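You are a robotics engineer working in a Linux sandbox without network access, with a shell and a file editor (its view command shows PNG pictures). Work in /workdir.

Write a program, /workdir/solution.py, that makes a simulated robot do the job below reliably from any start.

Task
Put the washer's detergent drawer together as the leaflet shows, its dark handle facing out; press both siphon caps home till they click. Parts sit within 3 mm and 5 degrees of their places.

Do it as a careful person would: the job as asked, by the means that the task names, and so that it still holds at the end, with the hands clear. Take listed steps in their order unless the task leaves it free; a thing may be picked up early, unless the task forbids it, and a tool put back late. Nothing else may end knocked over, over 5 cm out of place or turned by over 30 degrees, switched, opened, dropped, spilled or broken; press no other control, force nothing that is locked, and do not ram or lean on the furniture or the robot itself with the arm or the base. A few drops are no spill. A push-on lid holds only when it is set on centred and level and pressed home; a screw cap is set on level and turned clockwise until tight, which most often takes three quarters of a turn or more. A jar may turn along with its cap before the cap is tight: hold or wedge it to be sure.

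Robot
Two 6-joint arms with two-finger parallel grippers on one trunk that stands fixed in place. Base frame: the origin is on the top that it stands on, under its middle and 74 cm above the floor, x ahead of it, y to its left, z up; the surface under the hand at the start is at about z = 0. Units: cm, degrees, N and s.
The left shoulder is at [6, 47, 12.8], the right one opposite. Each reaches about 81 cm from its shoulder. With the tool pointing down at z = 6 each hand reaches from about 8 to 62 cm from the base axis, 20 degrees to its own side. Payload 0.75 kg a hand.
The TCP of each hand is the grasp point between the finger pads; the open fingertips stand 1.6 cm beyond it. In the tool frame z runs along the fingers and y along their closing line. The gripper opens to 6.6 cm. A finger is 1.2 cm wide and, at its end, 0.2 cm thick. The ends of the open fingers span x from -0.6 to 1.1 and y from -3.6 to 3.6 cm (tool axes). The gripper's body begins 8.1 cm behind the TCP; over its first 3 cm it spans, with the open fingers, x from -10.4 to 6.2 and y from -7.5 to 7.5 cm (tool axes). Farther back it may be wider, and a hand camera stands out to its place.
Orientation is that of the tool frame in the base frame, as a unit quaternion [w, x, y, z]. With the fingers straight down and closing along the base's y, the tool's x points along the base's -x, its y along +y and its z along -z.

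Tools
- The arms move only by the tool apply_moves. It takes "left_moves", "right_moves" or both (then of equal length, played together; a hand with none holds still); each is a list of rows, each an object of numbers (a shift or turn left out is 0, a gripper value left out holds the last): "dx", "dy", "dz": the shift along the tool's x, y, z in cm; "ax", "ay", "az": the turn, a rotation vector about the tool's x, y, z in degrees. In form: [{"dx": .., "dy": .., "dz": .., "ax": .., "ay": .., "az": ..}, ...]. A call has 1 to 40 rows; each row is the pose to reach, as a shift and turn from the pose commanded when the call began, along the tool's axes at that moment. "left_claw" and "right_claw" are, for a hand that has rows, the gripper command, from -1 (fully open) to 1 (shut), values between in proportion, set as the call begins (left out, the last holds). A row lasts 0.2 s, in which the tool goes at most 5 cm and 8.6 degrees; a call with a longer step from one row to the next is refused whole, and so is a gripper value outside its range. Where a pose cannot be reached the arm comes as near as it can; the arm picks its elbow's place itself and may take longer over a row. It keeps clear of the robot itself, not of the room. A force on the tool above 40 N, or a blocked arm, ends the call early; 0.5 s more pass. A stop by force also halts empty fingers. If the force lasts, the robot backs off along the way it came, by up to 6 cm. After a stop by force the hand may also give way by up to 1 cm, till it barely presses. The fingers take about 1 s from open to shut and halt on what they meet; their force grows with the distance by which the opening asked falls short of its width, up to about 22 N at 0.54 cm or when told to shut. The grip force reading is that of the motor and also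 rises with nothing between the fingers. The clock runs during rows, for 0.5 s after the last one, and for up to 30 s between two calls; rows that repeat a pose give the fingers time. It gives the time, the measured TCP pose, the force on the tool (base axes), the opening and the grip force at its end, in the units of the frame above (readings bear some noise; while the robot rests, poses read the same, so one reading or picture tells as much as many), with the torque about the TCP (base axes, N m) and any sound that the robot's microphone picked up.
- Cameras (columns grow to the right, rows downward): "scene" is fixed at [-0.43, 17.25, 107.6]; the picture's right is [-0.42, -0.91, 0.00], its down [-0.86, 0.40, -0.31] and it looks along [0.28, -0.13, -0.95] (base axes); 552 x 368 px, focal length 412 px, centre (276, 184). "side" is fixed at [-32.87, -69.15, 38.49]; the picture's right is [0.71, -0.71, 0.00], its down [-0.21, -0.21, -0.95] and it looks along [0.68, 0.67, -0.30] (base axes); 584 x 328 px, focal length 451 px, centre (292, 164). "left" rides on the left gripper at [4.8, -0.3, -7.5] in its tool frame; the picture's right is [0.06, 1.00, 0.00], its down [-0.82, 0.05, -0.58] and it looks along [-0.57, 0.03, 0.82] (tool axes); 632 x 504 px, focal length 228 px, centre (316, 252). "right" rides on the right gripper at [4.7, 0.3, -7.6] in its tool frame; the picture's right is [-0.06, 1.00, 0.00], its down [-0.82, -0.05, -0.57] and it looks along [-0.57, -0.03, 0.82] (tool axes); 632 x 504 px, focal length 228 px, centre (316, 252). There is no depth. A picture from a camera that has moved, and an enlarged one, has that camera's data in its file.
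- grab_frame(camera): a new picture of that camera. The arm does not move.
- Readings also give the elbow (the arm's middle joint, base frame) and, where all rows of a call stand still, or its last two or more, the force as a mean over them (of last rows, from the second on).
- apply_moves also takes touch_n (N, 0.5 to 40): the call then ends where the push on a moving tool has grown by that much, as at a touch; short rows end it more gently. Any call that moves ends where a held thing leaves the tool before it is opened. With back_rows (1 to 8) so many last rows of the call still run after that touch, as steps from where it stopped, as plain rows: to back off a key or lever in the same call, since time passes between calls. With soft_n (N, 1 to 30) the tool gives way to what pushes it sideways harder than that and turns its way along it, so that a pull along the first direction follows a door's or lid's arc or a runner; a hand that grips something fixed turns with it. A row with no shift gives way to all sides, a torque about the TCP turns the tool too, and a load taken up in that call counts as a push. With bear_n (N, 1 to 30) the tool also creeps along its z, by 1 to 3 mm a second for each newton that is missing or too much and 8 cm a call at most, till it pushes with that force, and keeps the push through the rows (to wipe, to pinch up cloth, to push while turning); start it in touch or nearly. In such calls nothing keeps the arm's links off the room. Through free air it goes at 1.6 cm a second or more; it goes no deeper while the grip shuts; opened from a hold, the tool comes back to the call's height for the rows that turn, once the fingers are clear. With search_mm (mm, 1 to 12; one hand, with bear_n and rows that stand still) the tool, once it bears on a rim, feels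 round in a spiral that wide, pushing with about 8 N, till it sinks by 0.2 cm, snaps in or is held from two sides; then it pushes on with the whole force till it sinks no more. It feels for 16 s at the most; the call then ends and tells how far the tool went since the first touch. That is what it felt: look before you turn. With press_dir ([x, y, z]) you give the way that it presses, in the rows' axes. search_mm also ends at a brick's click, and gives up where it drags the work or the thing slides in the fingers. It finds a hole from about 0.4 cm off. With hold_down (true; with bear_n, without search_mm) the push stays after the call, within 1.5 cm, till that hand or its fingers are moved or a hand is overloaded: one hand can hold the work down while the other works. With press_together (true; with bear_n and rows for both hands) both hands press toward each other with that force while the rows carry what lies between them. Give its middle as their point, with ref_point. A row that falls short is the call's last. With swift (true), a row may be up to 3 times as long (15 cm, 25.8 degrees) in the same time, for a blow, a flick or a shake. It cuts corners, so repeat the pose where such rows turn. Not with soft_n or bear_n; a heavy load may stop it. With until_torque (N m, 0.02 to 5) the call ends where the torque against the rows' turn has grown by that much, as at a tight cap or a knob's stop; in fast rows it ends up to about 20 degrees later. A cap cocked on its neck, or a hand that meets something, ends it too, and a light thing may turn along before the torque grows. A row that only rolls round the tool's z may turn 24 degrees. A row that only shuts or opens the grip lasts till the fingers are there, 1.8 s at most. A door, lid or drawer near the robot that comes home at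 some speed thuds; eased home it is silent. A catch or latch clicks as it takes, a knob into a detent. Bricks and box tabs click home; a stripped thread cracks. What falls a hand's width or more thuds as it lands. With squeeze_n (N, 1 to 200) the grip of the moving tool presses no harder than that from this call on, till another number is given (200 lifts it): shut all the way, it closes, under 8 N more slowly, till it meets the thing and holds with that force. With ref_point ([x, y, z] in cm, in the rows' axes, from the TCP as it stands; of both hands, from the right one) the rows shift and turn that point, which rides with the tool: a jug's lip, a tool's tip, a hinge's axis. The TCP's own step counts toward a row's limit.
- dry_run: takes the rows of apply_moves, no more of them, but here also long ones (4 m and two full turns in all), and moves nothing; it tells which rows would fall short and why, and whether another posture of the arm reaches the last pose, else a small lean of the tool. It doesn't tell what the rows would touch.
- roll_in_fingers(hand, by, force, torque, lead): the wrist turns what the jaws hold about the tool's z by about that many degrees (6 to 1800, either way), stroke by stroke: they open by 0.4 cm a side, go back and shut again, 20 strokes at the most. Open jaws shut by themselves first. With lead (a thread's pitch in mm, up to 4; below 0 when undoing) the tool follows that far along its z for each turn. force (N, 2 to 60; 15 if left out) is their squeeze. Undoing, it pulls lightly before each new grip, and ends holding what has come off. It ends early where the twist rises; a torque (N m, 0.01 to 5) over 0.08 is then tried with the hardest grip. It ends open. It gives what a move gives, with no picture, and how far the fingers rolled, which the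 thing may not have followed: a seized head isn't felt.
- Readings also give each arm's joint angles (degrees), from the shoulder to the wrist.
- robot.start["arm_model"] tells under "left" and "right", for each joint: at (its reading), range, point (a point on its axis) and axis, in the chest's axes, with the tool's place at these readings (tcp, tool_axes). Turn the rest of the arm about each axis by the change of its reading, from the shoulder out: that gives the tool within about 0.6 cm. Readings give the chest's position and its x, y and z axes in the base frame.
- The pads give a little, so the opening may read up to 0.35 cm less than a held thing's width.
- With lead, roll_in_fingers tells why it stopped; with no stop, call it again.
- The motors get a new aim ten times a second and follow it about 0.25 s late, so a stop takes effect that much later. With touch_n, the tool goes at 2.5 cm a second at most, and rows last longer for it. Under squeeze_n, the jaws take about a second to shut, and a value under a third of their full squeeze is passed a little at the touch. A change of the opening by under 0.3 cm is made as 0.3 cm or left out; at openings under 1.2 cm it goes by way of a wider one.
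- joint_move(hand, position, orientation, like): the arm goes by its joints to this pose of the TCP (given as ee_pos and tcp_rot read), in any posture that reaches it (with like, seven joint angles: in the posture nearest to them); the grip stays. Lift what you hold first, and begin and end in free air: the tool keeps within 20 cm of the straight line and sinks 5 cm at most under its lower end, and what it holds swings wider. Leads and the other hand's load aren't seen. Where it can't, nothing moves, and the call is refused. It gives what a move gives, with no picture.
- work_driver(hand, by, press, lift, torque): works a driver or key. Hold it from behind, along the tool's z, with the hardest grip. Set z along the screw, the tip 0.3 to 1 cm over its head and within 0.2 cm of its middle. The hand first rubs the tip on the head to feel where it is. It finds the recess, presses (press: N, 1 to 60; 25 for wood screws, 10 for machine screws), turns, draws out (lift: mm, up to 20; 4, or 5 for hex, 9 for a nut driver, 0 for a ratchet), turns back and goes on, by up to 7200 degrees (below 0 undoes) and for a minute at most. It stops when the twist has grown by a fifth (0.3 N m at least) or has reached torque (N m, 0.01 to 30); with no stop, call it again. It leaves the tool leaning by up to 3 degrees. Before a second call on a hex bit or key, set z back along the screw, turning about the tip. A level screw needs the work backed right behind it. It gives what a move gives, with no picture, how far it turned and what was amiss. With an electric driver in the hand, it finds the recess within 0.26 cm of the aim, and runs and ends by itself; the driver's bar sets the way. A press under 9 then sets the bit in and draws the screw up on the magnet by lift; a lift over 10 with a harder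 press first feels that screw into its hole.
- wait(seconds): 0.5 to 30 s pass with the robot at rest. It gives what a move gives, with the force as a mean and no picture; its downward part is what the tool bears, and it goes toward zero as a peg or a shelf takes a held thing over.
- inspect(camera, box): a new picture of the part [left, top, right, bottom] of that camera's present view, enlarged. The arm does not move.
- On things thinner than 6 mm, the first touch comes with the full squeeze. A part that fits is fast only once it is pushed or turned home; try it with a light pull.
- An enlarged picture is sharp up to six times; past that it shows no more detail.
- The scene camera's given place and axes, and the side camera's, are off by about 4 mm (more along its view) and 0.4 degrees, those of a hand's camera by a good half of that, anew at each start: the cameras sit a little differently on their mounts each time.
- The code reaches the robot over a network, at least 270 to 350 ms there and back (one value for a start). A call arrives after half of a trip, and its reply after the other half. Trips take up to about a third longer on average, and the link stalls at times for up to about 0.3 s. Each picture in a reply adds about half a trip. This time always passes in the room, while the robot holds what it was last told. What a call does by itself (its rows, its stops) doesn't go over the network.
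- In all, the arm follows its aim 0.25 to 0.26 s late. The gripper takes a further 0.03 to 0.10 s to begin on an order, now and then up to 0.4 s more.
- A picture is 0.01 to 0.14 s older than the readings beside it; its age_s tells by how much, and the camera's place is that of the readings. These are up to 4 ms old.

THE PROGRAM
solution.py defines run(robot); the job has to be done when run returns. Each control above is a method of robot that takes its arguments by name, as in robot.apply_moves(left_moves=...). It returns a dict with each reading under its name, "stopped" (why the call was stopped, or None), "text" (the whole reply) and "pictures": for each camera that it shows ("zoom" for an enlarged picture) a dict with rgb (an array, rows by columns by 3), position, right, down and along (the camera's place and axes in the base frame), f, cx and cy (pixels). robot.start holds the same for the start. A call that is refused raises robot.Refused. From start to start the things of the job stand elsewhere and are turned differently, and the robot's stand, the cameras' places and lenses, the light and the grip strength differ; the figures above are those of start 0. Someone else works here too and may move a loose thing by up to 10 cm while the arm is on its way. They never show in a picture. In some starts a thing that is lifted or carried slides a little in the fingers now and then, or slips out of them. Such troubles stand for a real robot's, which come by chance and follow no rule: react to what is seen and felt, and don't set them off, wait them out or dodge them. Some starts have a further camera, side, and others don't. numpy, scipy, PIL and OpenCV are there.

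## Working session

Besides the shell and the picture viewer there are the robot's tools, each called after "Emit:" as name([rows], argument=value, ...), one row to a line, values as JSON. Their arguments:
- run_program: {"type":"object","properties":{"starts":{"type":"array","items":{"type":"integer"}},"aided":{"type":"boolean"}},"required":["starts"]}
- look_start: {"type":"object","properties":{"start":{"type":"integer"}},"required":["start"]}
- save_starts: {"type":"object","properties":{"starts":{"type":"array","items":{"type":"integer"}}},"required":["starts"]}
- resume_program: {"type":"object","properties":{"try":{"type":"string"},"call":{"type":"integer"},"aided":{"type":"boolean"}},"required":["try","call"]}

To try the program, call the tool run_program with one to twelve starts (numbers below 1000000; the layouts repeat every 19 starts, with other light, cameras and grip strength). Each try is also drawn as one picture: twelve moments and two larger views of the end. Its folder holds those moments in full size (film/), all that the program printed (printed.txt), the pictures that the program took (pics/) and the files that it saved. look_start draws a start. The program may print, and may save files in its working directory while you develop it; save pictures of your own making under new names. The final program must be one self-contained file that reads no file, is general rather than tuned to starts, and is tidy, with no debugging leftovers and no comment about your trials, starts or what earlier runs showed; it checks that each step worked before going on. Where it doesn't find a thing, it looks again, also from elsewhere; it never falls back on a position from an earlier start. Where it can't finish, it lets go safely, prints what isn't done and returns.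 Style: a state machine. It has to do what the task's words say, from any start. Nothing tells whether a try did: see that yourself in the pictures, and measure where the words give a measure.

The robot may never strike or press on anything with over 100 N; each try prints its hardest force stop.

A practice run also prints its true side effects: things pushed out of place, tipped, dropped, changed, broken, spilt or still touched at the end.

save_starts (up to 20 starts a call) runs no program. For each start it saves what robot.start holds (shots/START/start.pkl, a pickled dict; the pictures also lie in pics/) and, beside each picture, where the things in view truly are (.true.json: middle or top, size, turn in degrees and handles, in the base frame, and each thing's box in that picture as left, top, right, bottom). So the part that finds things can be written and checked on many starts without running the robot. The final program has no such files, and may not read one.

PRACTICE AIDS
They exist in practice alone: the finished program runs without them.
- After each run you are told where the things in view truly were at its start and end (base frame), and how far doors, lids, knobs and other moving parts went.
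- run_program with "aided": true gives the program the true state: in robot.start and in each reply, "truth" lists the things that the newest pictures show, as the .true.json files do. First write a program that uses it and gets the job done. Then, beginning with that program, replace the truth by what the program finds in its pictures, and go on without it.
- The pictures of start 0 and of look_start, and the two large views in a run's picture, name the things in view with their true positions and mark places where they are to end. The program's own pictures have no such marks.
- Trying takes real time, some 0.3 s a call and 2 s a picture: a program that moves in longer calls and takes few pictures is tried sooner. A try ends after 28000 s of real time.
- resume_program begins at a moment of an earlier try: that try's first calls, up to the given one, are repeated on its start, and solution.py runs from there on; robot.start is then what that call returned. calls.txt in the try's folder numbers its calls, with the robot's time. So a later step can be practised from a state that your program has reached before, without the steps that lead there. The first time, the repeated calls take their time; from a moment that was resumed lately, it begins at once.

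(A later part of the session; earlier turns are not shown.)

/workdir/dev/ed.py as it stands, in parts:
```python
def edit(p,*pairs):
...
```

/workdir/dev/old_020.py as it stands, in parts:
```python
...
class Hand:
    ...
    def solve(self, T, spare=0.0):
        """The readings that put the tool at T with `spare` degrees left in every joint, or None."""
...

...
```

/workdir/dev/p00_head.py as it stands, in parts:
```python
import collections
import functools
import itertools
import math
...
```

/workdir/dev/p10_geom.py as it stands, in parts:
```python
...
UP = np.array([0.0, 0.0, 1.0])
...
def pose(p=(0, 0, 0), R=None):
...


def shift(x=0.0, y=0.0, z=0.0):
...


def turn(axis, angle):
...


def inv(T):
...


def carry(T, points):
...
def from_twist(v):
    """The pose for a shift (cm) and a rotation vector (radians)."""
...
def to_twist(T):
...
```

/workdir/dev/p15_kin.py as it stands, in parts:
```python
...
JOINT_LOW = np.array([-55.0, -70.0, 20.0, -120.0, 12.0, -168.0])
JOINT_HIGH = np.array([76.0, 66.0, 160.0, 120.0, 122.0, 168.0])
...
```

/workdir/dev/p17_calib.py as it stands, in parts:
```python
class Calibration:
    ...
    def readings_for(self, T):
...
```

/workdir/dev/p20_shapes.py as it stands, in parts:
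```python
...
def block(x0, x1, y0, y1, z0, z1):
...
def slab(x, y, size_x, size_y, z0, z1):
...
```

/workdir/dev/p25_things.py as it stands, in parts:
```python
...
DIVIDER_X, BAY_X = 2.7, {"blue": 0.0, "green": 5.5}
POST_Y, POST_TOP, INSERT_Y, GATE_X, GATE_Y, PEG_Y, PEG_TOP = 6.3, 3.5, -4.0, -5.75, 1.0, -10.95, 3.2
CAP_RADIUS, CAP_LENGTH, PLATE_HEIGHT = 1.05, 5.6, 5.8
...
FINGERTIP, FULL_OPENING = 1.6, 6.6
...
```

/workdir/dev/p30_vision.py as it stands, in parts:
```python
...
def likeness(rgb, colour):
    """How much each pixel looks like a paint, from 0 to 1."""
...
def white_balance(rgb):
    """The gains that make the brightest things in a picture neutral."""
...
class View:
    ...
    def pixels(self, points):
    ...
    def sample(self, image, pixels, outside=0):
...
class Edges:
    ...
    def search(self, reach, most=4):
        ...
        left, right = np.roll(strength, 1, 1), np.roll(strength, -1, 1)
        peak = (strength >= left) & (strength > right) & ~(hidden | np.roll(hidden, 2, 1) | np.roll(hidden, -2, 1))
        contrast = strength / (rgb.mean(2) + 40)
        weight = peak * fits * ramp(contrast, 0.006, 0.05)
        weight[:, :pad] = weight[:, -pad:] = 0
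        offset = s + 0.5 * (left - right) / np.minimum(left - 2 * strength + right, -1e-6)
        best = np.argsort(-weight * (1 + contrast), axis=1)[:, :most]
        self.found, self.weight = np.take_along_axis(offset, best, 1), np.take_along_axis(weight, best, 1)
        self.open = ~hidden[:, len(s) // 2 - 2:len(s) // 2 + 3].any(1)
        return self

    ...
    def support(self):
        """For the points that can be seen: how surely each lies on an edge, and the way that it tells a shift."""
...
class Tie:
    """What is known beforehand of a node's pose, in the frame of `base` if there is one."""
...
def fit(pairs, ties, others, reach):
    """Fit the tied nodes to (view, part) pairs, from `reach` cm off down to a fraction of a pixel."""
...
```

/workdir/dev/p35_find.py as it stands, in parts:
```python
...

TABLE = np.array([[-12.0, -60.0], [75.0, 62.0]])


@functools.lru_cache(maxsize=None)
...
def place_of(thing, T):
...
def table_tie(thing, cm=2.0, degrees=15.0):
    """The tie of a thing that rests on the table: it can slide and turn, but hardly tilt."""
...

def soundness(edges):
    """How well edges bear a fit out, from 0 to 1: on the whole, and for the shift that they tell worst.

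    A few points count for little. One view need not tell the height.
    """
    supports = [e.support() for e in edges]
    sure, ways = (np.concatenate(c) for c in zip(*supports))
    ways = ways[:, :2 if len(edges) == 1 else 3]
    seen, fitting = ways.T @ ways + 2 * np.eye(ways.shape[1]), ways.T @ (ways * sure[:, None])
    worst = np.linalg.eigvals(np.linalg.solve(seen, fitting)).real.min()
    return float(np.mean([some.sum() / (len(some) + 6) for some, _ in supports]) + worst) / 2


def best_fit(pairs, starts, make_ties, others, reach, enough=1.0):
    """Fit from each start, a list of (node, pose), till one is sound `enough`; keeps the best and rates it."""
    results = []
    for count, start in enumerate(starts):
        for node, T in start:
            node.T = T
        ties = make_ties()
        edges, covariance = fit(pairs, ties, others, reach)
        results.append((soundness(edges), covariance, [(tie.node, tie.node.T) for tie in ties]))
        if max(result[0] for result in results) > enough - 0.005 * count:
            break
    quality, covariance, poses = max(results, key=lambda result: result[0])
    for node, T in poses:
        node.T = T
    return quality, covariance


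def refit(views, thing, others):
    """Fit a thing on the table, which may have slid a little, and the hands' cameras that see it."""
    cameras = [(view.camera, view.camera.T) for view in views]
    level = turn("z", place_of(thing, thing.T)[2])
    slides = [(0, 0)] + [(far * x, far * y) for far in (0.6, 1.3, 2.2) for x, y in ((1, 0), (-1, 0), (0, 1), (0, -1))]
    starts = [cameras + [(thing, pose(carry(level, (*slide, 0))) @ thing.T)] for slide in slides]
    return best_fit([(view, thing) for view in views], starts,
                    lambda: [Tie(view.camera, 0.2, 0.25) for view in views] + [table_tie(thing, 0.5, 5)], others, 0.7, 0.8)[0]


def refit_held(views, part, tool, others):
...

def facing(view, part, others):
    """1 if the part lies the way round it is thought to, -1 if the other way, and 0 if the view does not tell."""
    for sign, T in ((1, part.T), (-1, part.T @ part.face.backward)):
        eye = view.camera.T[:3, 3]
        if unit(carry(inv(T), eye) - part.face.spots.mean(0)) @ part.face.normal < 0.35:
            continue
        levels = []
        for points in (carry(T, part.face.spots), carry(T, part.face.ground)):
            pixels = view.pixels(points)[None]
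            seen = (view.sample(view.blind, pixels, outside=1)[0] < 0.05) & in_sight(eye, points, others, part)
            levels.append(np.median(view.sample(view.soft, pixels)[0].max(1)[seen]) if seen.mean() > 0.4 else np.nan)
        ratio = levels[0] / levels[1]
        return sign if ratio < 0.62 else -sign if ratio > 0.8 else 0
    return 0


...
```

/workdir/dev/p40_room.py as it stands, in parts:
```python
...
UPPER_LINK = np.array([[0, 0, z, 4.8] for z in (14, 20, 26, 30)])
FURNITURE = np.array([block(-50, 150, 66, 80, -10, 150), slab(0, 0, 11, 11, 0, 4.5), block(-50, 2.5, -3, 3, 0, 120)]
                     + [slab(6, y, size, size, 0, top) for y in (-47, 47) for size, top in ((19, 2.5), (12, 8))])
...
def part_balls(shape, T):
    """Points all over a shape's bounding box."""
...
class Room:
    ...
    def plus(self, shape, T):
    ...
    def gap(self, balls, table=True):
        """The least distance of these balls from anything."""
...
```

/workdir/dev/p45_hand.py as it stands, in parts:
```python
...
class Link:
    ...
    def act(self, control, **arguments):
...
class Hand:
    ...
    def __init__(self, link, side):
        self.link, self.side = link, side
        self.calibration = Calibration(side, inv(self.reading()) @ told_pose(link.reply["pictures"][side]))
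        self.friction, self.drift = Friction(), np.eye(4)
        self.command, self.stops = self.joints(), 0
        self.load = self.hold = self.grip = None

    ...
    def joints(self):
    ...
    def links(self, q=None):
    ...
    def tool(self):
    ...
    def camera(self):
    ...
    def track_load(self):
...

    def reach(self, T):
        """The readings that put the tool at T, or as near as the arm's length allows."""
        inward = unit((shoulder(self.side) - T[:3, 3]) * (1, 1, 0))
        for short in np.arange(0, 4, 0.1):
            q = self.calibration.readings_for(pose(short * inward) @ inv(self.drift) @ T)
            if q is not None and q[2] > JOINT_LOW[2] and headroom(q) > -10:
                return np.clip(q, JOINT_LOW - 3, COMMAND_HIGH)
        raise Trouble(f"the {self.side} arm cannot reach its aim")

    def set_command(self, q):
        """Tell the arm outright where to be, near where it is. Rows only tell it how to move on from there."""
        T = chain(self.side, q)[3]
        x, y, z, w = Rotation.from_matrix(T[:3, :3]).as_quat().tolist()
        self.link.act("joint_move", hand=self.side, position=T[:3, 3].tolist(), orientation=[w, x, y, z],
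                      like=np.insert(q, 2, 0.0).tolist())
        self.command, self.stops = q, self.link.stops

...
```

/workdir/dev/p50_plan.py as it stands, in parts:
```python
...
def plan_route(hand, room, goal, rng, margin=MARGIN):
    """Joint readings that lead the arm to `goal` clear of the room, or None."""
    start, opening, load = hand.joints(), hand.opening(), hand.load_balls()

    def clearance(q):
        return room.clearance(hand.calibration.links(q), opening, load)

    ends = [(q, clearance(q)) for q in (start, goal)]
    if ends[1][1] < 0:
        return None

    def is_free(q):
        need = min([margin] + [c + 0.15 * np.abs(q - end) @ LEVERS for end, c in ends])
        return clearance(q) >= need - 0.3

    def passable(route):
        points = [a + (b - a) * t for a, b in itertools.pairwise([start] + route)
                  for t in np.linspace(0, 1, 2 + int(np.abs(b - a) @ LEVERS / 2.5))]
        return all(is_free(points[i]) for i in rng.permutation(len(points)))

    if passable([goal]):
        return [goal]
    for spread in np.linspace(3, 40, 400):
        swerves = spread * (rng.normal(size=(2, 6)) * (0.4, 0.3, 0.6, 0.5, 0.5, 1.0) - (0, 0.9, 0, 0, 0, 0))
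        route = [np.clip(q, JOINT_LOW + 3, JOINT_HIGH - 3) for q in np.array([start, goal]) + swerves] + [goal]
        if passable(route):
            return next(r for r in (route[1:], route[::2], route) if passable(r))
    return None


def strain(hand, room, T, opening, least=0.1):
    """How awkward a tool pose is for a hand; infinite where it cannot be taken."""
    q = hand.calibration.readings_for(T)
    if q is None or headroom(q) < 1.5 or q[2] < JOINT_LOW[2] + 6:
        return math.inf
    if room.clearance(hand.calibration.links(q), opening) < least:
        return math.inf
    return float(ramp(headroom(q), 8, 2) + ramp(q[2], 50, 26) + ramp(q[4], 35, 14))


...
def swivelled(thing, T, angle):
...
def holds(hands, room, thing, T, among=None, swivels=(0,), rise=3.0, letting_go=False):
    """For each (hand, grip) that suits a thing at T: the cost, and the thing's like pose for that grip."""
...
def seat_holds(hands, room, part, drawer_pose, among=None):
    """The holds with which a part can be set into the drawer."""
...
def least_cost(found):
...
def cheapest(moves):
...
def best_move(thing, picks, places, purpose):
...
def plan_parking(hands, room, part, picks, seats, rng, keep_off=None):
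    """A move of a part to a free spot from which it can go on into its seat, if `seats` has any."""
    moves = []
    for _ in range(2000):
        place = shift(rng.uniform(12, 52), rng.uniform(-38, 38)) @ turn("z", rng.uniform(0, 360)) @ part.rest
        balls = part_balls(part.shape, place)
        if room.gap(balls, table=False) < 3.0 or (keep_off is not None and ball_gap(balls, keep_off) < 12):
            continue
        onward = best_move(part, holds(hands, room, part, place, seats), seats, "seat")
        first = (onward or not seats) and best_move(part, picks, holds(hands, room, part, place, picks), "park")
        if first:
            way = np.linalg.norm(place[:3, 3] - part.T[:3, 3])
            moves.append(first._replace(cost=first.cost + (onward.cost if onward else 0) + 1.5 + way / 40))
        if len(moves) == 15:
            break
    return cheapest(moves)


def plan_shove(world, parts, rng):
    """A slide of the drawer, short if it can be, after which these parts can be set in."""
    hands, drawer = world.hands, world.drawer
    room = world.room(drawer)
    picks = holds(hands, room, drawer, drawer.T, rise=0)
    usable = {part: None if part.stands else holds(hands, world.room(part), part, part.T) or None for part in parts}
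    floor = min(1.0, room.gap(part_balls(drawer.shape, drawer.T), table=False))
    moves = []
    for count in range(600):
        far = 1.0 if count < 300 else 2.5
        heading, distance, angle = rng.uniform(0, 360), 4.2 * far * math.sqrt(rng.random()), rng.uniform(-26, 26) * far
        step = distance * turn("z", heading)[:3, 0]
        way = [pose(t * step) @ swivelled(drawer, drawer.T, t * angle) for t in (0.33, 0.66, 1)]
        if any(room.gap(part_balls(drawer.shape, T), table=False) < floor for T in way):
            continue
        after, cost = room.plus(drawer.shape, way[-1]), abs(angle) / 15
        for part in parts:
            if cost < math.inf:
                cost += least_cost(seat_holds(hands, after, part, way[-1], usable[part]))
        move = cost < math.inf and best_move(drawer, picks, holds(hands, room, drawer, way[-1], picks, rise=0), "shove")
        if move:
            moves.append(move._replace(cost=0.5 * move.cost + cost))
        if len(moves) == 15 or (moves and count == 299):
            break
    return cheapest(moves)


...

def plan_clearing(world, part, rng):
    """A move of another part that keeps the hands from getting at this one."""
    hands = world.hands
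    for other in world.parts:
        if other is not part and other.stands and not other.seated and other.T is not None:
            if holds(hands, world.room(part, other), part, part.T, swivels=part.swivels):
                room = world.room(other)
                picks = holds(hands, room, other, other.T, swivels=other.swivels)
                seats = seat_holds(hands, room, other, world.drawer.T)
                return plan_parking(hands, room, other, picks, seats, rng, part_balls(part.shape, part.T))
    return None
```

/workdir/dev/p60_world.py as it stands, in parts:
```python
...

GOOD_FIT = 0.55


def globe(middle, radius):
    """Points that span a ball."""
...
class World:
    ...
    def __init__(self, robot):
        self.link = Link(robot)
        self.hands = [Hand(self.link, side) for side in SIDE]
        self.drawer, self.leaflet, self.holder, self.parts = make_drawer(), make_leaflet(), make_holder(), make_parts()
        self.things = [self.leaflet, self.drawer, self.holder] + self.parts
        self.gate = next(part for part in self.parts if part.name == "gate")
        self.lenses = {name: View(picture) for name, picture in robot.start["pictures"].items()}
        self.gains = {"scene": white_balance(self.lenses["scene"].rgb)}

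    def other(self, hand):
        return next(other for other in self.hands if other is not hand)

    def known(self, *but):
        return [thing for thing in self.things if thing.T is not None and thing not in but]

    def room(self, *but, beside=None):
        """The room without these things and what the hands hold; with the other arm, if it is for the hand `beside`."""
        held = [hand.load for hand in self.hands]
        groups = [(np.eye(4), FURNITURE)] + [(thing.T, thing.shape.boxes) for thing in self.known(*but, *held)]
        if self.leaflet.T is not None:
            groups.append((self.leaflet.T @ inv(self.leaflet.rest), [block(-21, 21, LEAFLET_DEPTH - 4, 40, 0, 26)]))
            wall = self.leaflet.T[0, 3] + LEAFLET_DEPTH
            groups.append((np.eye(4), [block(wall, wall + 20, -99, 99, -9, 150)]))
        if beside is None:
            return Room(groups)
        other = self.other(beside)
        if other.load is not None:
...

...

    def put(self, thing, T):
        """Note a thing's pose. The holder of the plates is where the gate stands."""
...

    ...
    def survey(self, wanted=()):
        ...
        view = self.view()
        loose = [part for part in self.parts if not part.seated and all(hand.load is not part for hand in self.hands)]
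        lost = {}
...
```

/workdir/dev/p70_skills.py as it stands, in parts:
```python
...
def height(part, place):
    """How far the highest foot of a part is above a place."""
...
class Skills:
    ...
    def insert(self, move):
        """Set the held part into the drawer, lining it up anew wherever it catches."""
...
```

View /workdir/tmp/a.png

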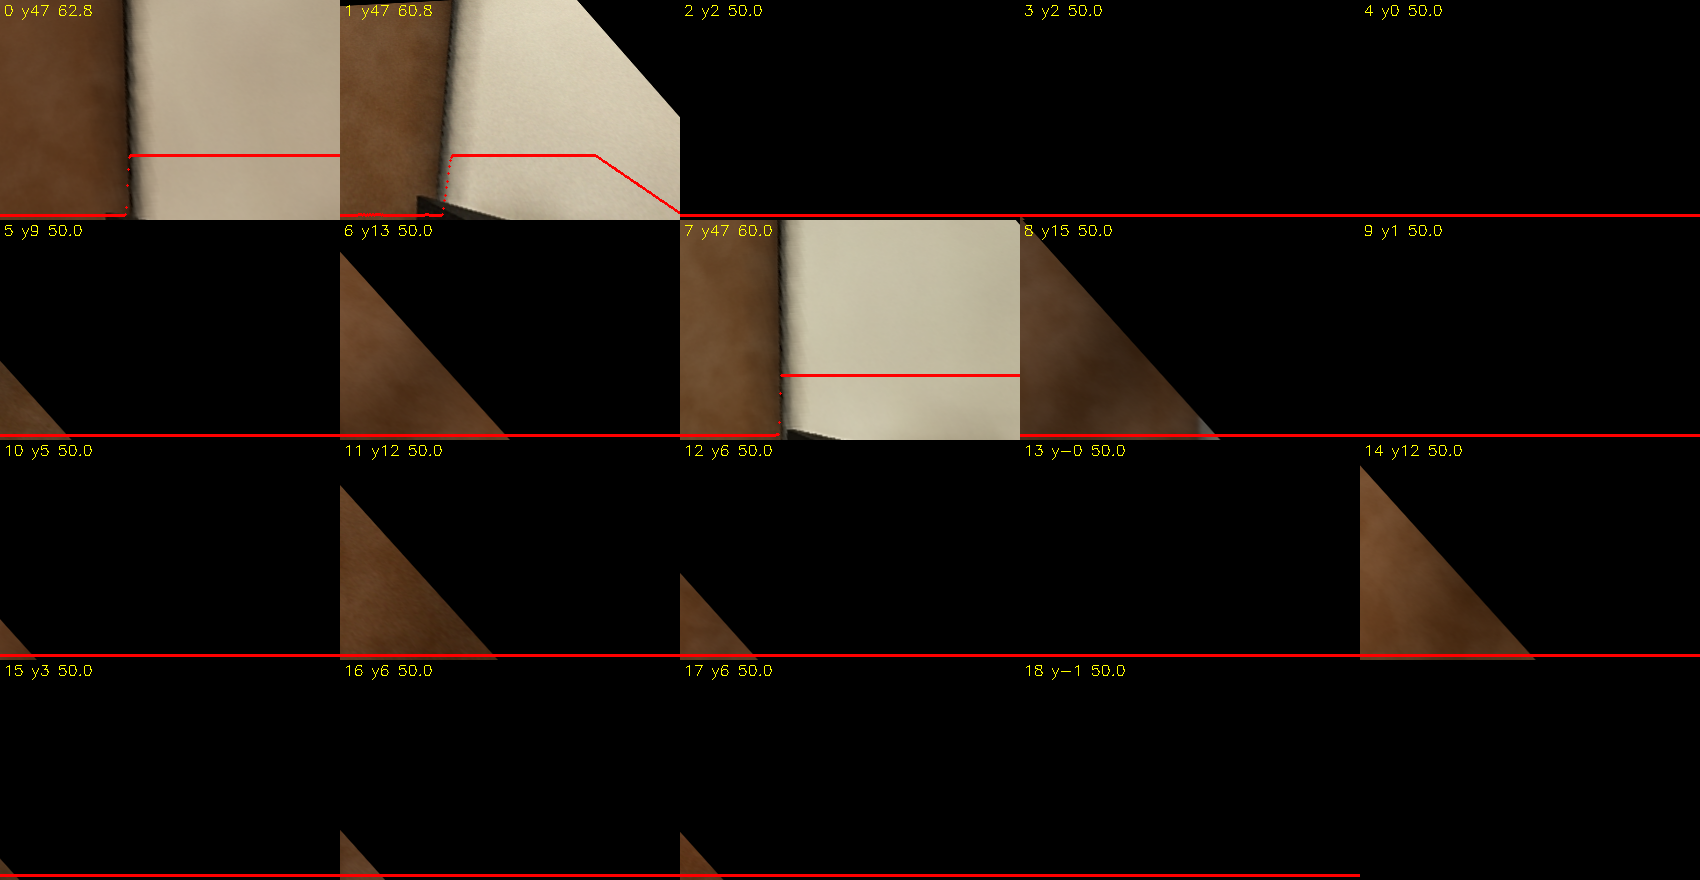

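```bash
cd /workdir; cat > tmp/e1.py <<'E'
import sys; sys.path.insert(0,'dev')
from ed import edit
edit('p25_things.py',("6.3, 3.5, -4.0, -5.75, 1.0","6.2, 3.5, -4.0, -5.68, 1.0"))
edit('p30_vision.py',
("        self.open = ~hidden[:, len(s) // 2 - 2:len(s) // 2 + 3].any(1)\n",
"""        near = slice(len(s) // 2 - 2, len(s) // 2 + 3)
        self.open = ~hidden[:, near].any(1) & (rgb[:, near].max((1, 2)) > 35)
"""))
edit('p35_find.py',
(("def soundness(edges):","def facing("),'''def soundness(edges):
    """How well edges bear a fit out, from 0 to 1: on the whole, and for the shift that they tell worst.

    With few points to go by it stays near UNTOLD. One view need not tell the height.
    """
    supports = [e.support() for e in edges]
    sure, ways = (np.concatenate(c) for c in zip(*supports))
    ways = ways[:, :2 if len(edges) == 1 else 3]
    prior = 3 * np.eye(ways.shape[1])
    seen, fitting = ways.T @ ways + prior, ways.T @ (ways * sure[:, None]) + UNTOLD * prior
    worst = np.linalg.eigvals(np.linalg.solve(seen, fitting)).real.min()
    return float(np.mean([(some.sum() + 10 * UNTOLD) / (len(some) + 10) for some, _ in supports]) + worst) / 2


def best_fit(pairs, starts, make_ties, others, reach, enough=1.0, loyal=False):
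    """Fit from each start, a list of (node, pose), till one is sound `enough`; keeps the best and rates it.

    If `loyal`, the first start is given up only for a fit that is clearly better.
    """
    results = []
    for count, start in enumerate(starts):
        for node, T in start:
            node.T = T
        ties = make_ties()
        edges, covariance = fit(pairs, ties, others, reach)
        quality = soundness(edges)
        if not (loyal and results) or quality > max(GOOD_FIT + 0.05, results[0][0] + 0.1):
            results.append((quality, covariance, [(tie.node, tie.node.T) for tie in ties]))
        if max(result[0] for result in results) > enough - 0.005 * count:
            break
    quality, covariance, poses = max(results, key=lambda result: result[0])
    for node, T in poses:
        node.T = T
    return quality, covariance


def refit(views, thing, others):
    """Fit a thing on the table, which may have slid a little, and the hands' cameras that see it."""
    cameras = [(view.camera, view.camera.T) for view in views]
    level = turn("z", place_of(thing, thing.T)[2])
    slides = [(0, 0)] + [(far * x, far * y) for far in (0.6, 1.3, 2.2) for x, y in ((1, 0), (-1, 0), (0, 1), (0, -1))]
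    starts = [cameras + [(thing, pose(carry(level, (*slide, 0))) @ thing.T)] for slide in slides]
    return best_fit([(view, thing) for view in views], starts,
                    lambda: [Tie(view.camera, 0.2, 0.25) for view in views] + [table_tie(thing, 0.5, 5)],
                    others, 0.7, 0.8, loyal=True)[0]


def held_tie(part, hold, base=None):
    """The tie of a part between flat fingers: it can slide and turn along them, but not across."""
    across = np.abs(hold.T[:3, 1]) > 0.8
    return Tie(part, np.where(across, 0.03, 0.3), np.where(across, 4, 0.2), base=base)


def refit_held(views, part, tool, hold, others):
    """Fit a part that may have slid or turned between the fingertips of a tool."""
    slips = itertools.product((0, 0.8, -0.8, 1.6, -1.6), (0, 0.7, -0.7, 1.4), (0, 8, -8, 17, -17, 28, -28, 40, -40))
    slips = sorted(slips, key=lambda slip: abs(slip[0]) + abs(slip[1]) + abs(slip[2]) / 22)[:70]
    tips = tool @ shift(z=FINGERTIP - 0.4)
    starts = [[(part, tips @ shift(x=x, z=z) @ turn("y", angle) @ inv(tips) @ part.T)] for x, z, angle in slips]
    return best_fit([(view, part) for view in views], starts, lambda: [held_tie(part, hold)], others, 0.6, 0.75, True)[0]


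def refit_seated(views, part, others):
    """Fit a part that should be in its seat, but may stand higher or ride up at one side."""
    rises = [shift(z=z) for z in (0, 0.7, 1.4, 2.2)]
    rises += [pose(foot) @ from_twist([0, 0, 0, *np.cross(UP, foot) * rise / (2 * foot @ foot)]) @ pose(-foot)
              for rise in (0.8, 1.6) for foot in part.feet if foot @ foot > 1.5]
    starts = [[(part, part.T @ rise)] for rise in rises]
    return best_fit([(view, part) for view in views], starts, lambda: [Tie(part, (0.06, 0.06, 0.2), (0.6, 0.6, 0.3))],
                    others, 0.4, 0.7, True)[0]


'''),
('TABLE = np.array([[-12.0, -60.0], [75.0, 62.0]])\n','TABLE = np.array([[-12.0, -60.0], [75.0, 62.0]])\nBAD_FIT, UNTOLD, GOOD_FIT = 0.3, 0.4, 0.55\n'))
edit('p40_room.py',("np.array([block(-50, 150, 66, 80, -10, 150), slab(0, 0, 11","np.array([slab(0, 0, 11"))
edit('p45_hand.py',
("self.command, self.stops = self.joints(), 0","self.command, self.stops = self.joints(), -1"),
('''    def reach(self, T):''','''    def regrip(self, grip):
        """Note where the tool is in the load's frame, as far as flat fingers let that differ from the hold."""
        self.grip = self.hold.T @ from_twist(to_twist(inv(self.hold.T) @ grip) * (1, 0, 1, 0, 1, 0))
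        self.track_load()

    def is_askew(self):
        return gap(self.grip, self.hold.T)[1] > 15

    def reach(self, T):'''),
('''        self.link.act("joint_move", hand=self.side, position=T[:3, 3].tolist(), orientation=[w, x, y, z],
                      like=np.insert(q, 2, 0.0).tolist())
''','''        with contextlib.suppress(Trouble):
            self.link.act("joint_move", hand=self.side, position=T[:3, 3].tolist(), orientation=[w, x, y, z],
                          like=np.insert(q, 2, 0.0).tolist())
'''))
edit('p00_head.py',("import collections\n","import collections\nimport contextlib\n"))
edit('p50_plan.py',
(("    if passable([goal]):","def strain("),'''    def raised(q, rise):
        higher = hand.calibration.readings_for(shift(z=rise) @ hand.calibration.links(q)[3])
        return q if higher is None else higher

    if passable([goal]):
        return [goal]
    for count in range(600):
        if count % 2:
            vias = np.array([start, goal]) - (0, count / 15, 0, 0, 0, 0)
        else:
            level = max(hand.calibration.links(q)[3][2, 3] for q in (start, goal)) + rng.uniform(0, 3 + count / 20)
            vias = np.array([raised(q, level - hand.calibration.links(q)[3][2, 3]) for q in (start, goal)])
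        vias += rng.uniform(0, count / 12) * rng.normal(size=(2, 6)) * (0.4, 0.3, 0.6, 0.5, 0.5, 1.0)
        route = [*np.clip(vias, JOINT_LOW + 3, JOINT_HIGH - 3), goal]
        if passable(route):
            return next(r for r in (route[1:], route[::2], route) if passable(r))
    return None


'''),
('''        place = shift(rng.uniform(12, 52), rng.uniform(-38, 38)) @ turn("z", rng.uniform(0, 360)) @ part.rest
''','''        place = shift(rng.uniform(12, 52), rng.uniform(-38, 38)) @ turn("z", rng.uniform(0, 360)) @ rest
'''),
('''if `seats` has any."""
    moves = []
''','''if `seats` has any."""
    moves, rest = [], part.rest if part.stands else np.eye(4)
'''),
(("def plan_shove(","def plan_clearing("),'''def pickings(world, part):
    """The holds with which a part can be taken, or the one with which it is held."""
    holder = world.holder_of(part)
    if holder:
        return {(holder, holder.hold): (0.0, part.T)}
    return holds(world.hands, world.room(part), part, part.T, swivels=part.swivels)


def seating_cost(world, room, drawer_pose, usable):
    """How awkward it is to set parts into the drawer, each with the holds that are usable for it."""
    cost = 0.0
    for part, among in usable.items():
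        if cost < math.inf:
            cost += least_cost(seat_holds(world.hands, room.plus(world.drawer.shape, drawer_pose), part, drawer_pose, among))
    return cost


def plan_shove(world, parts, rng):
    """A slide of the drawer, short if it can be, after which these parts are easier to set in."""
    hands, drawer = [hand for hand in world.hands if hand.load is None], world.drawer
    room = world.room(drawer)
    picks = holds(hands, room, drawer, drawer.T, rise=0)
    usable = {part: None if part.stands else pickings(world, part) or None for part in parts}
    floor = min(1.0, room.gap(part_balls(drawer.shape, drawer.T), table=False))
    now, moves = seating_cost(world, room, drawer.T, usable), []
    for count in range(600 if now == math.inf else 100):
        far = 1.0 if count < 300 else 2.5
        heading, distance, angle = rng.uniform(0, 360), 4.2 * far * math.sqrt(rng.random()), rng.uniform(-26, 26) * far
        step = distance * turn("z", heading)[:3, 0]
        way = [pose(t * step) @ swivelled(drawer, drawer.T, t * angle) for t in (0.33, 0.66, 1)]
        if any(room.gap(part_balls(drawer.shape, T), table=False) < floor for T in way):
            continue
        cost = abs(angle) / 15 + seating_cost(world, room, way[-1], usable)
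        move = cost < now and best_move(drawer, picks, holds(hands, room, drawer, way[-1], picks, rise=0), "shove")
        if move:
            moves.append(move._replace(cost=0.5 * move.cost + cost))
        if len(moves) == 15 or (moves and count == 299):
            break
    return cheapest(moves)


def plan_move(world, part, rng):
    """The next move on the way to seating a part, or None if there is none."""
    hands, room, picks = world.hands, world.room(part), pickings(world, part)
    if not picks:
        return plan_clearing(world, part, rng)
    if any(hand.load is part and hand.is_askew() for hand in hands):
        return plan_parking(hands, room, part, picks, {}, rng)
    seats = seat_holds(hands, room, part, world.drawer.T)
    best = best_move(part, picks, seats, "seat")
    if seats and part.stands and not (best and best.cost < least_cost(seats) + 3.0):
        best = cheapest([best, plan_parking(hands, room, part, picks, seats, rng)])
    to_come = [other for other in world.parts if not other.seated]
    return best or plan_shove(world, to_come, rng) or plan_shove(world, [part], rng)


'''),
('''                room = world.room(other)
                picks = holds(hands, room, other, other.T, swivels=other.swivels)
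''','''                room, picks = world.room(other), pickings(world, other)
'''))
edit('p60_world.py',
("GOOD_FIT = 0.55\n\n\n","NEAREST_WALL = 59.5\n\n\n"),
('''        self.gains = {"scene": white_balance(self.lenses["scene"].rgb)}
''','''        self.gains = {"scene": white_balance(self.lenses["scene"].rgb)}
        self.side_wall = NEAREST_WALL
'''),
('''    def known(self''','''    def holder_of(self, thing):
        return next((hand for hand in self.hands if hand.load is thing), None)

    def known(self'''),
('''        groups = [(np.eye(4), FURNITURE)] + [(thing.T, thing.shape.boxes) for thing in self.known(*but, *held)]
''','''        groups = [(np.eye(4), [*FURNITURE, block(-50, 150, self.side_wall, 99, -9, 150)])]
        groups += [(thing.T, thing.shape.boxes) for thing in self.known(*but, *held)]
'''),
('''    def put(self, thing, T):''','''    def find_side_wall(self, hand):
        """Look where the wood of the table ends beside a hand."""
        view, ys = self.view(hand), np.arange(NEAREST_WALL - 3, 80, 0.2)
        strip = np.array([[[x, y, 0.0] for y in ys] for x in hand.tool()[0, 3] + np.arange(-8.0, 2.0)])
        wood = view.sample(1 - likeness(view.soft, "grey"), view.pixels(strip)).mean(0) > 0.5
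        self.side_wall = max(NEAREST_WALL, ys[np.argmin(wood[:-1].tolist() + [False])] - 0.5)

    def put(self, thing, T):'''),
("if not part.seated and all(hand.load is not part for hand in self.hands)]","if not part.seated and not self.holder_of(part)]"))
E
python tmp/e1.py; grep -n "holder" dev/p*.py | cut -c1-150
```

```text
dev/p25_things.py:114:def make_holder():
dev/p25_things.py:116:    return Thing("holder", Shape("wood", hiders=[slab(0, 0, 10, 12, 0, HOLDER_FLOOR)] + bars))
dev/p50_plan.py:157:    holder = world.holder_of(part)
dev/p50_plan.py:158:    if holder:
dev/p50_plan.py:159:        return {(holder, holder.hold): (0.0, part.T)}
dev/p60_world.py:19:        self.drawer, self.leaflet, self.holder, self.parts = make_drawer(), make_leaflet(), make_holder(), make_parts()
dev/p60_world.py:20:        self.things = [self.leaflet, self.drawer, self.holder] + self.parts
dev/p60_world.py:29:    def holder_of(self, thing):
dev/p60_world.py:87:        """Note a thing's pose. The holder of the plates is where the gate stands."""
dev/p60_world.py:89:            self.holder.T = None if T is None else T @ inv(thing.rest)
dev/p60_world.py:115:        return Silhouette(view, thing, self.known(self.holder)).guesses()
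dev/p60_world.py:137:        loose = [part for part in self.parts if not part.seated and not self.holder_of(part)]
dev/p60_world.py:143:                rate = Silhouette(view, thing, self.known(self.holder)).rate(place_of(thing, thing.T)[None])[0]
dev/p60_world.py:151:            if thing.shape.colour == "grey" and self.holder.T is not None:
dev/p60_world.py:152:                near = self.holder.middle()
```

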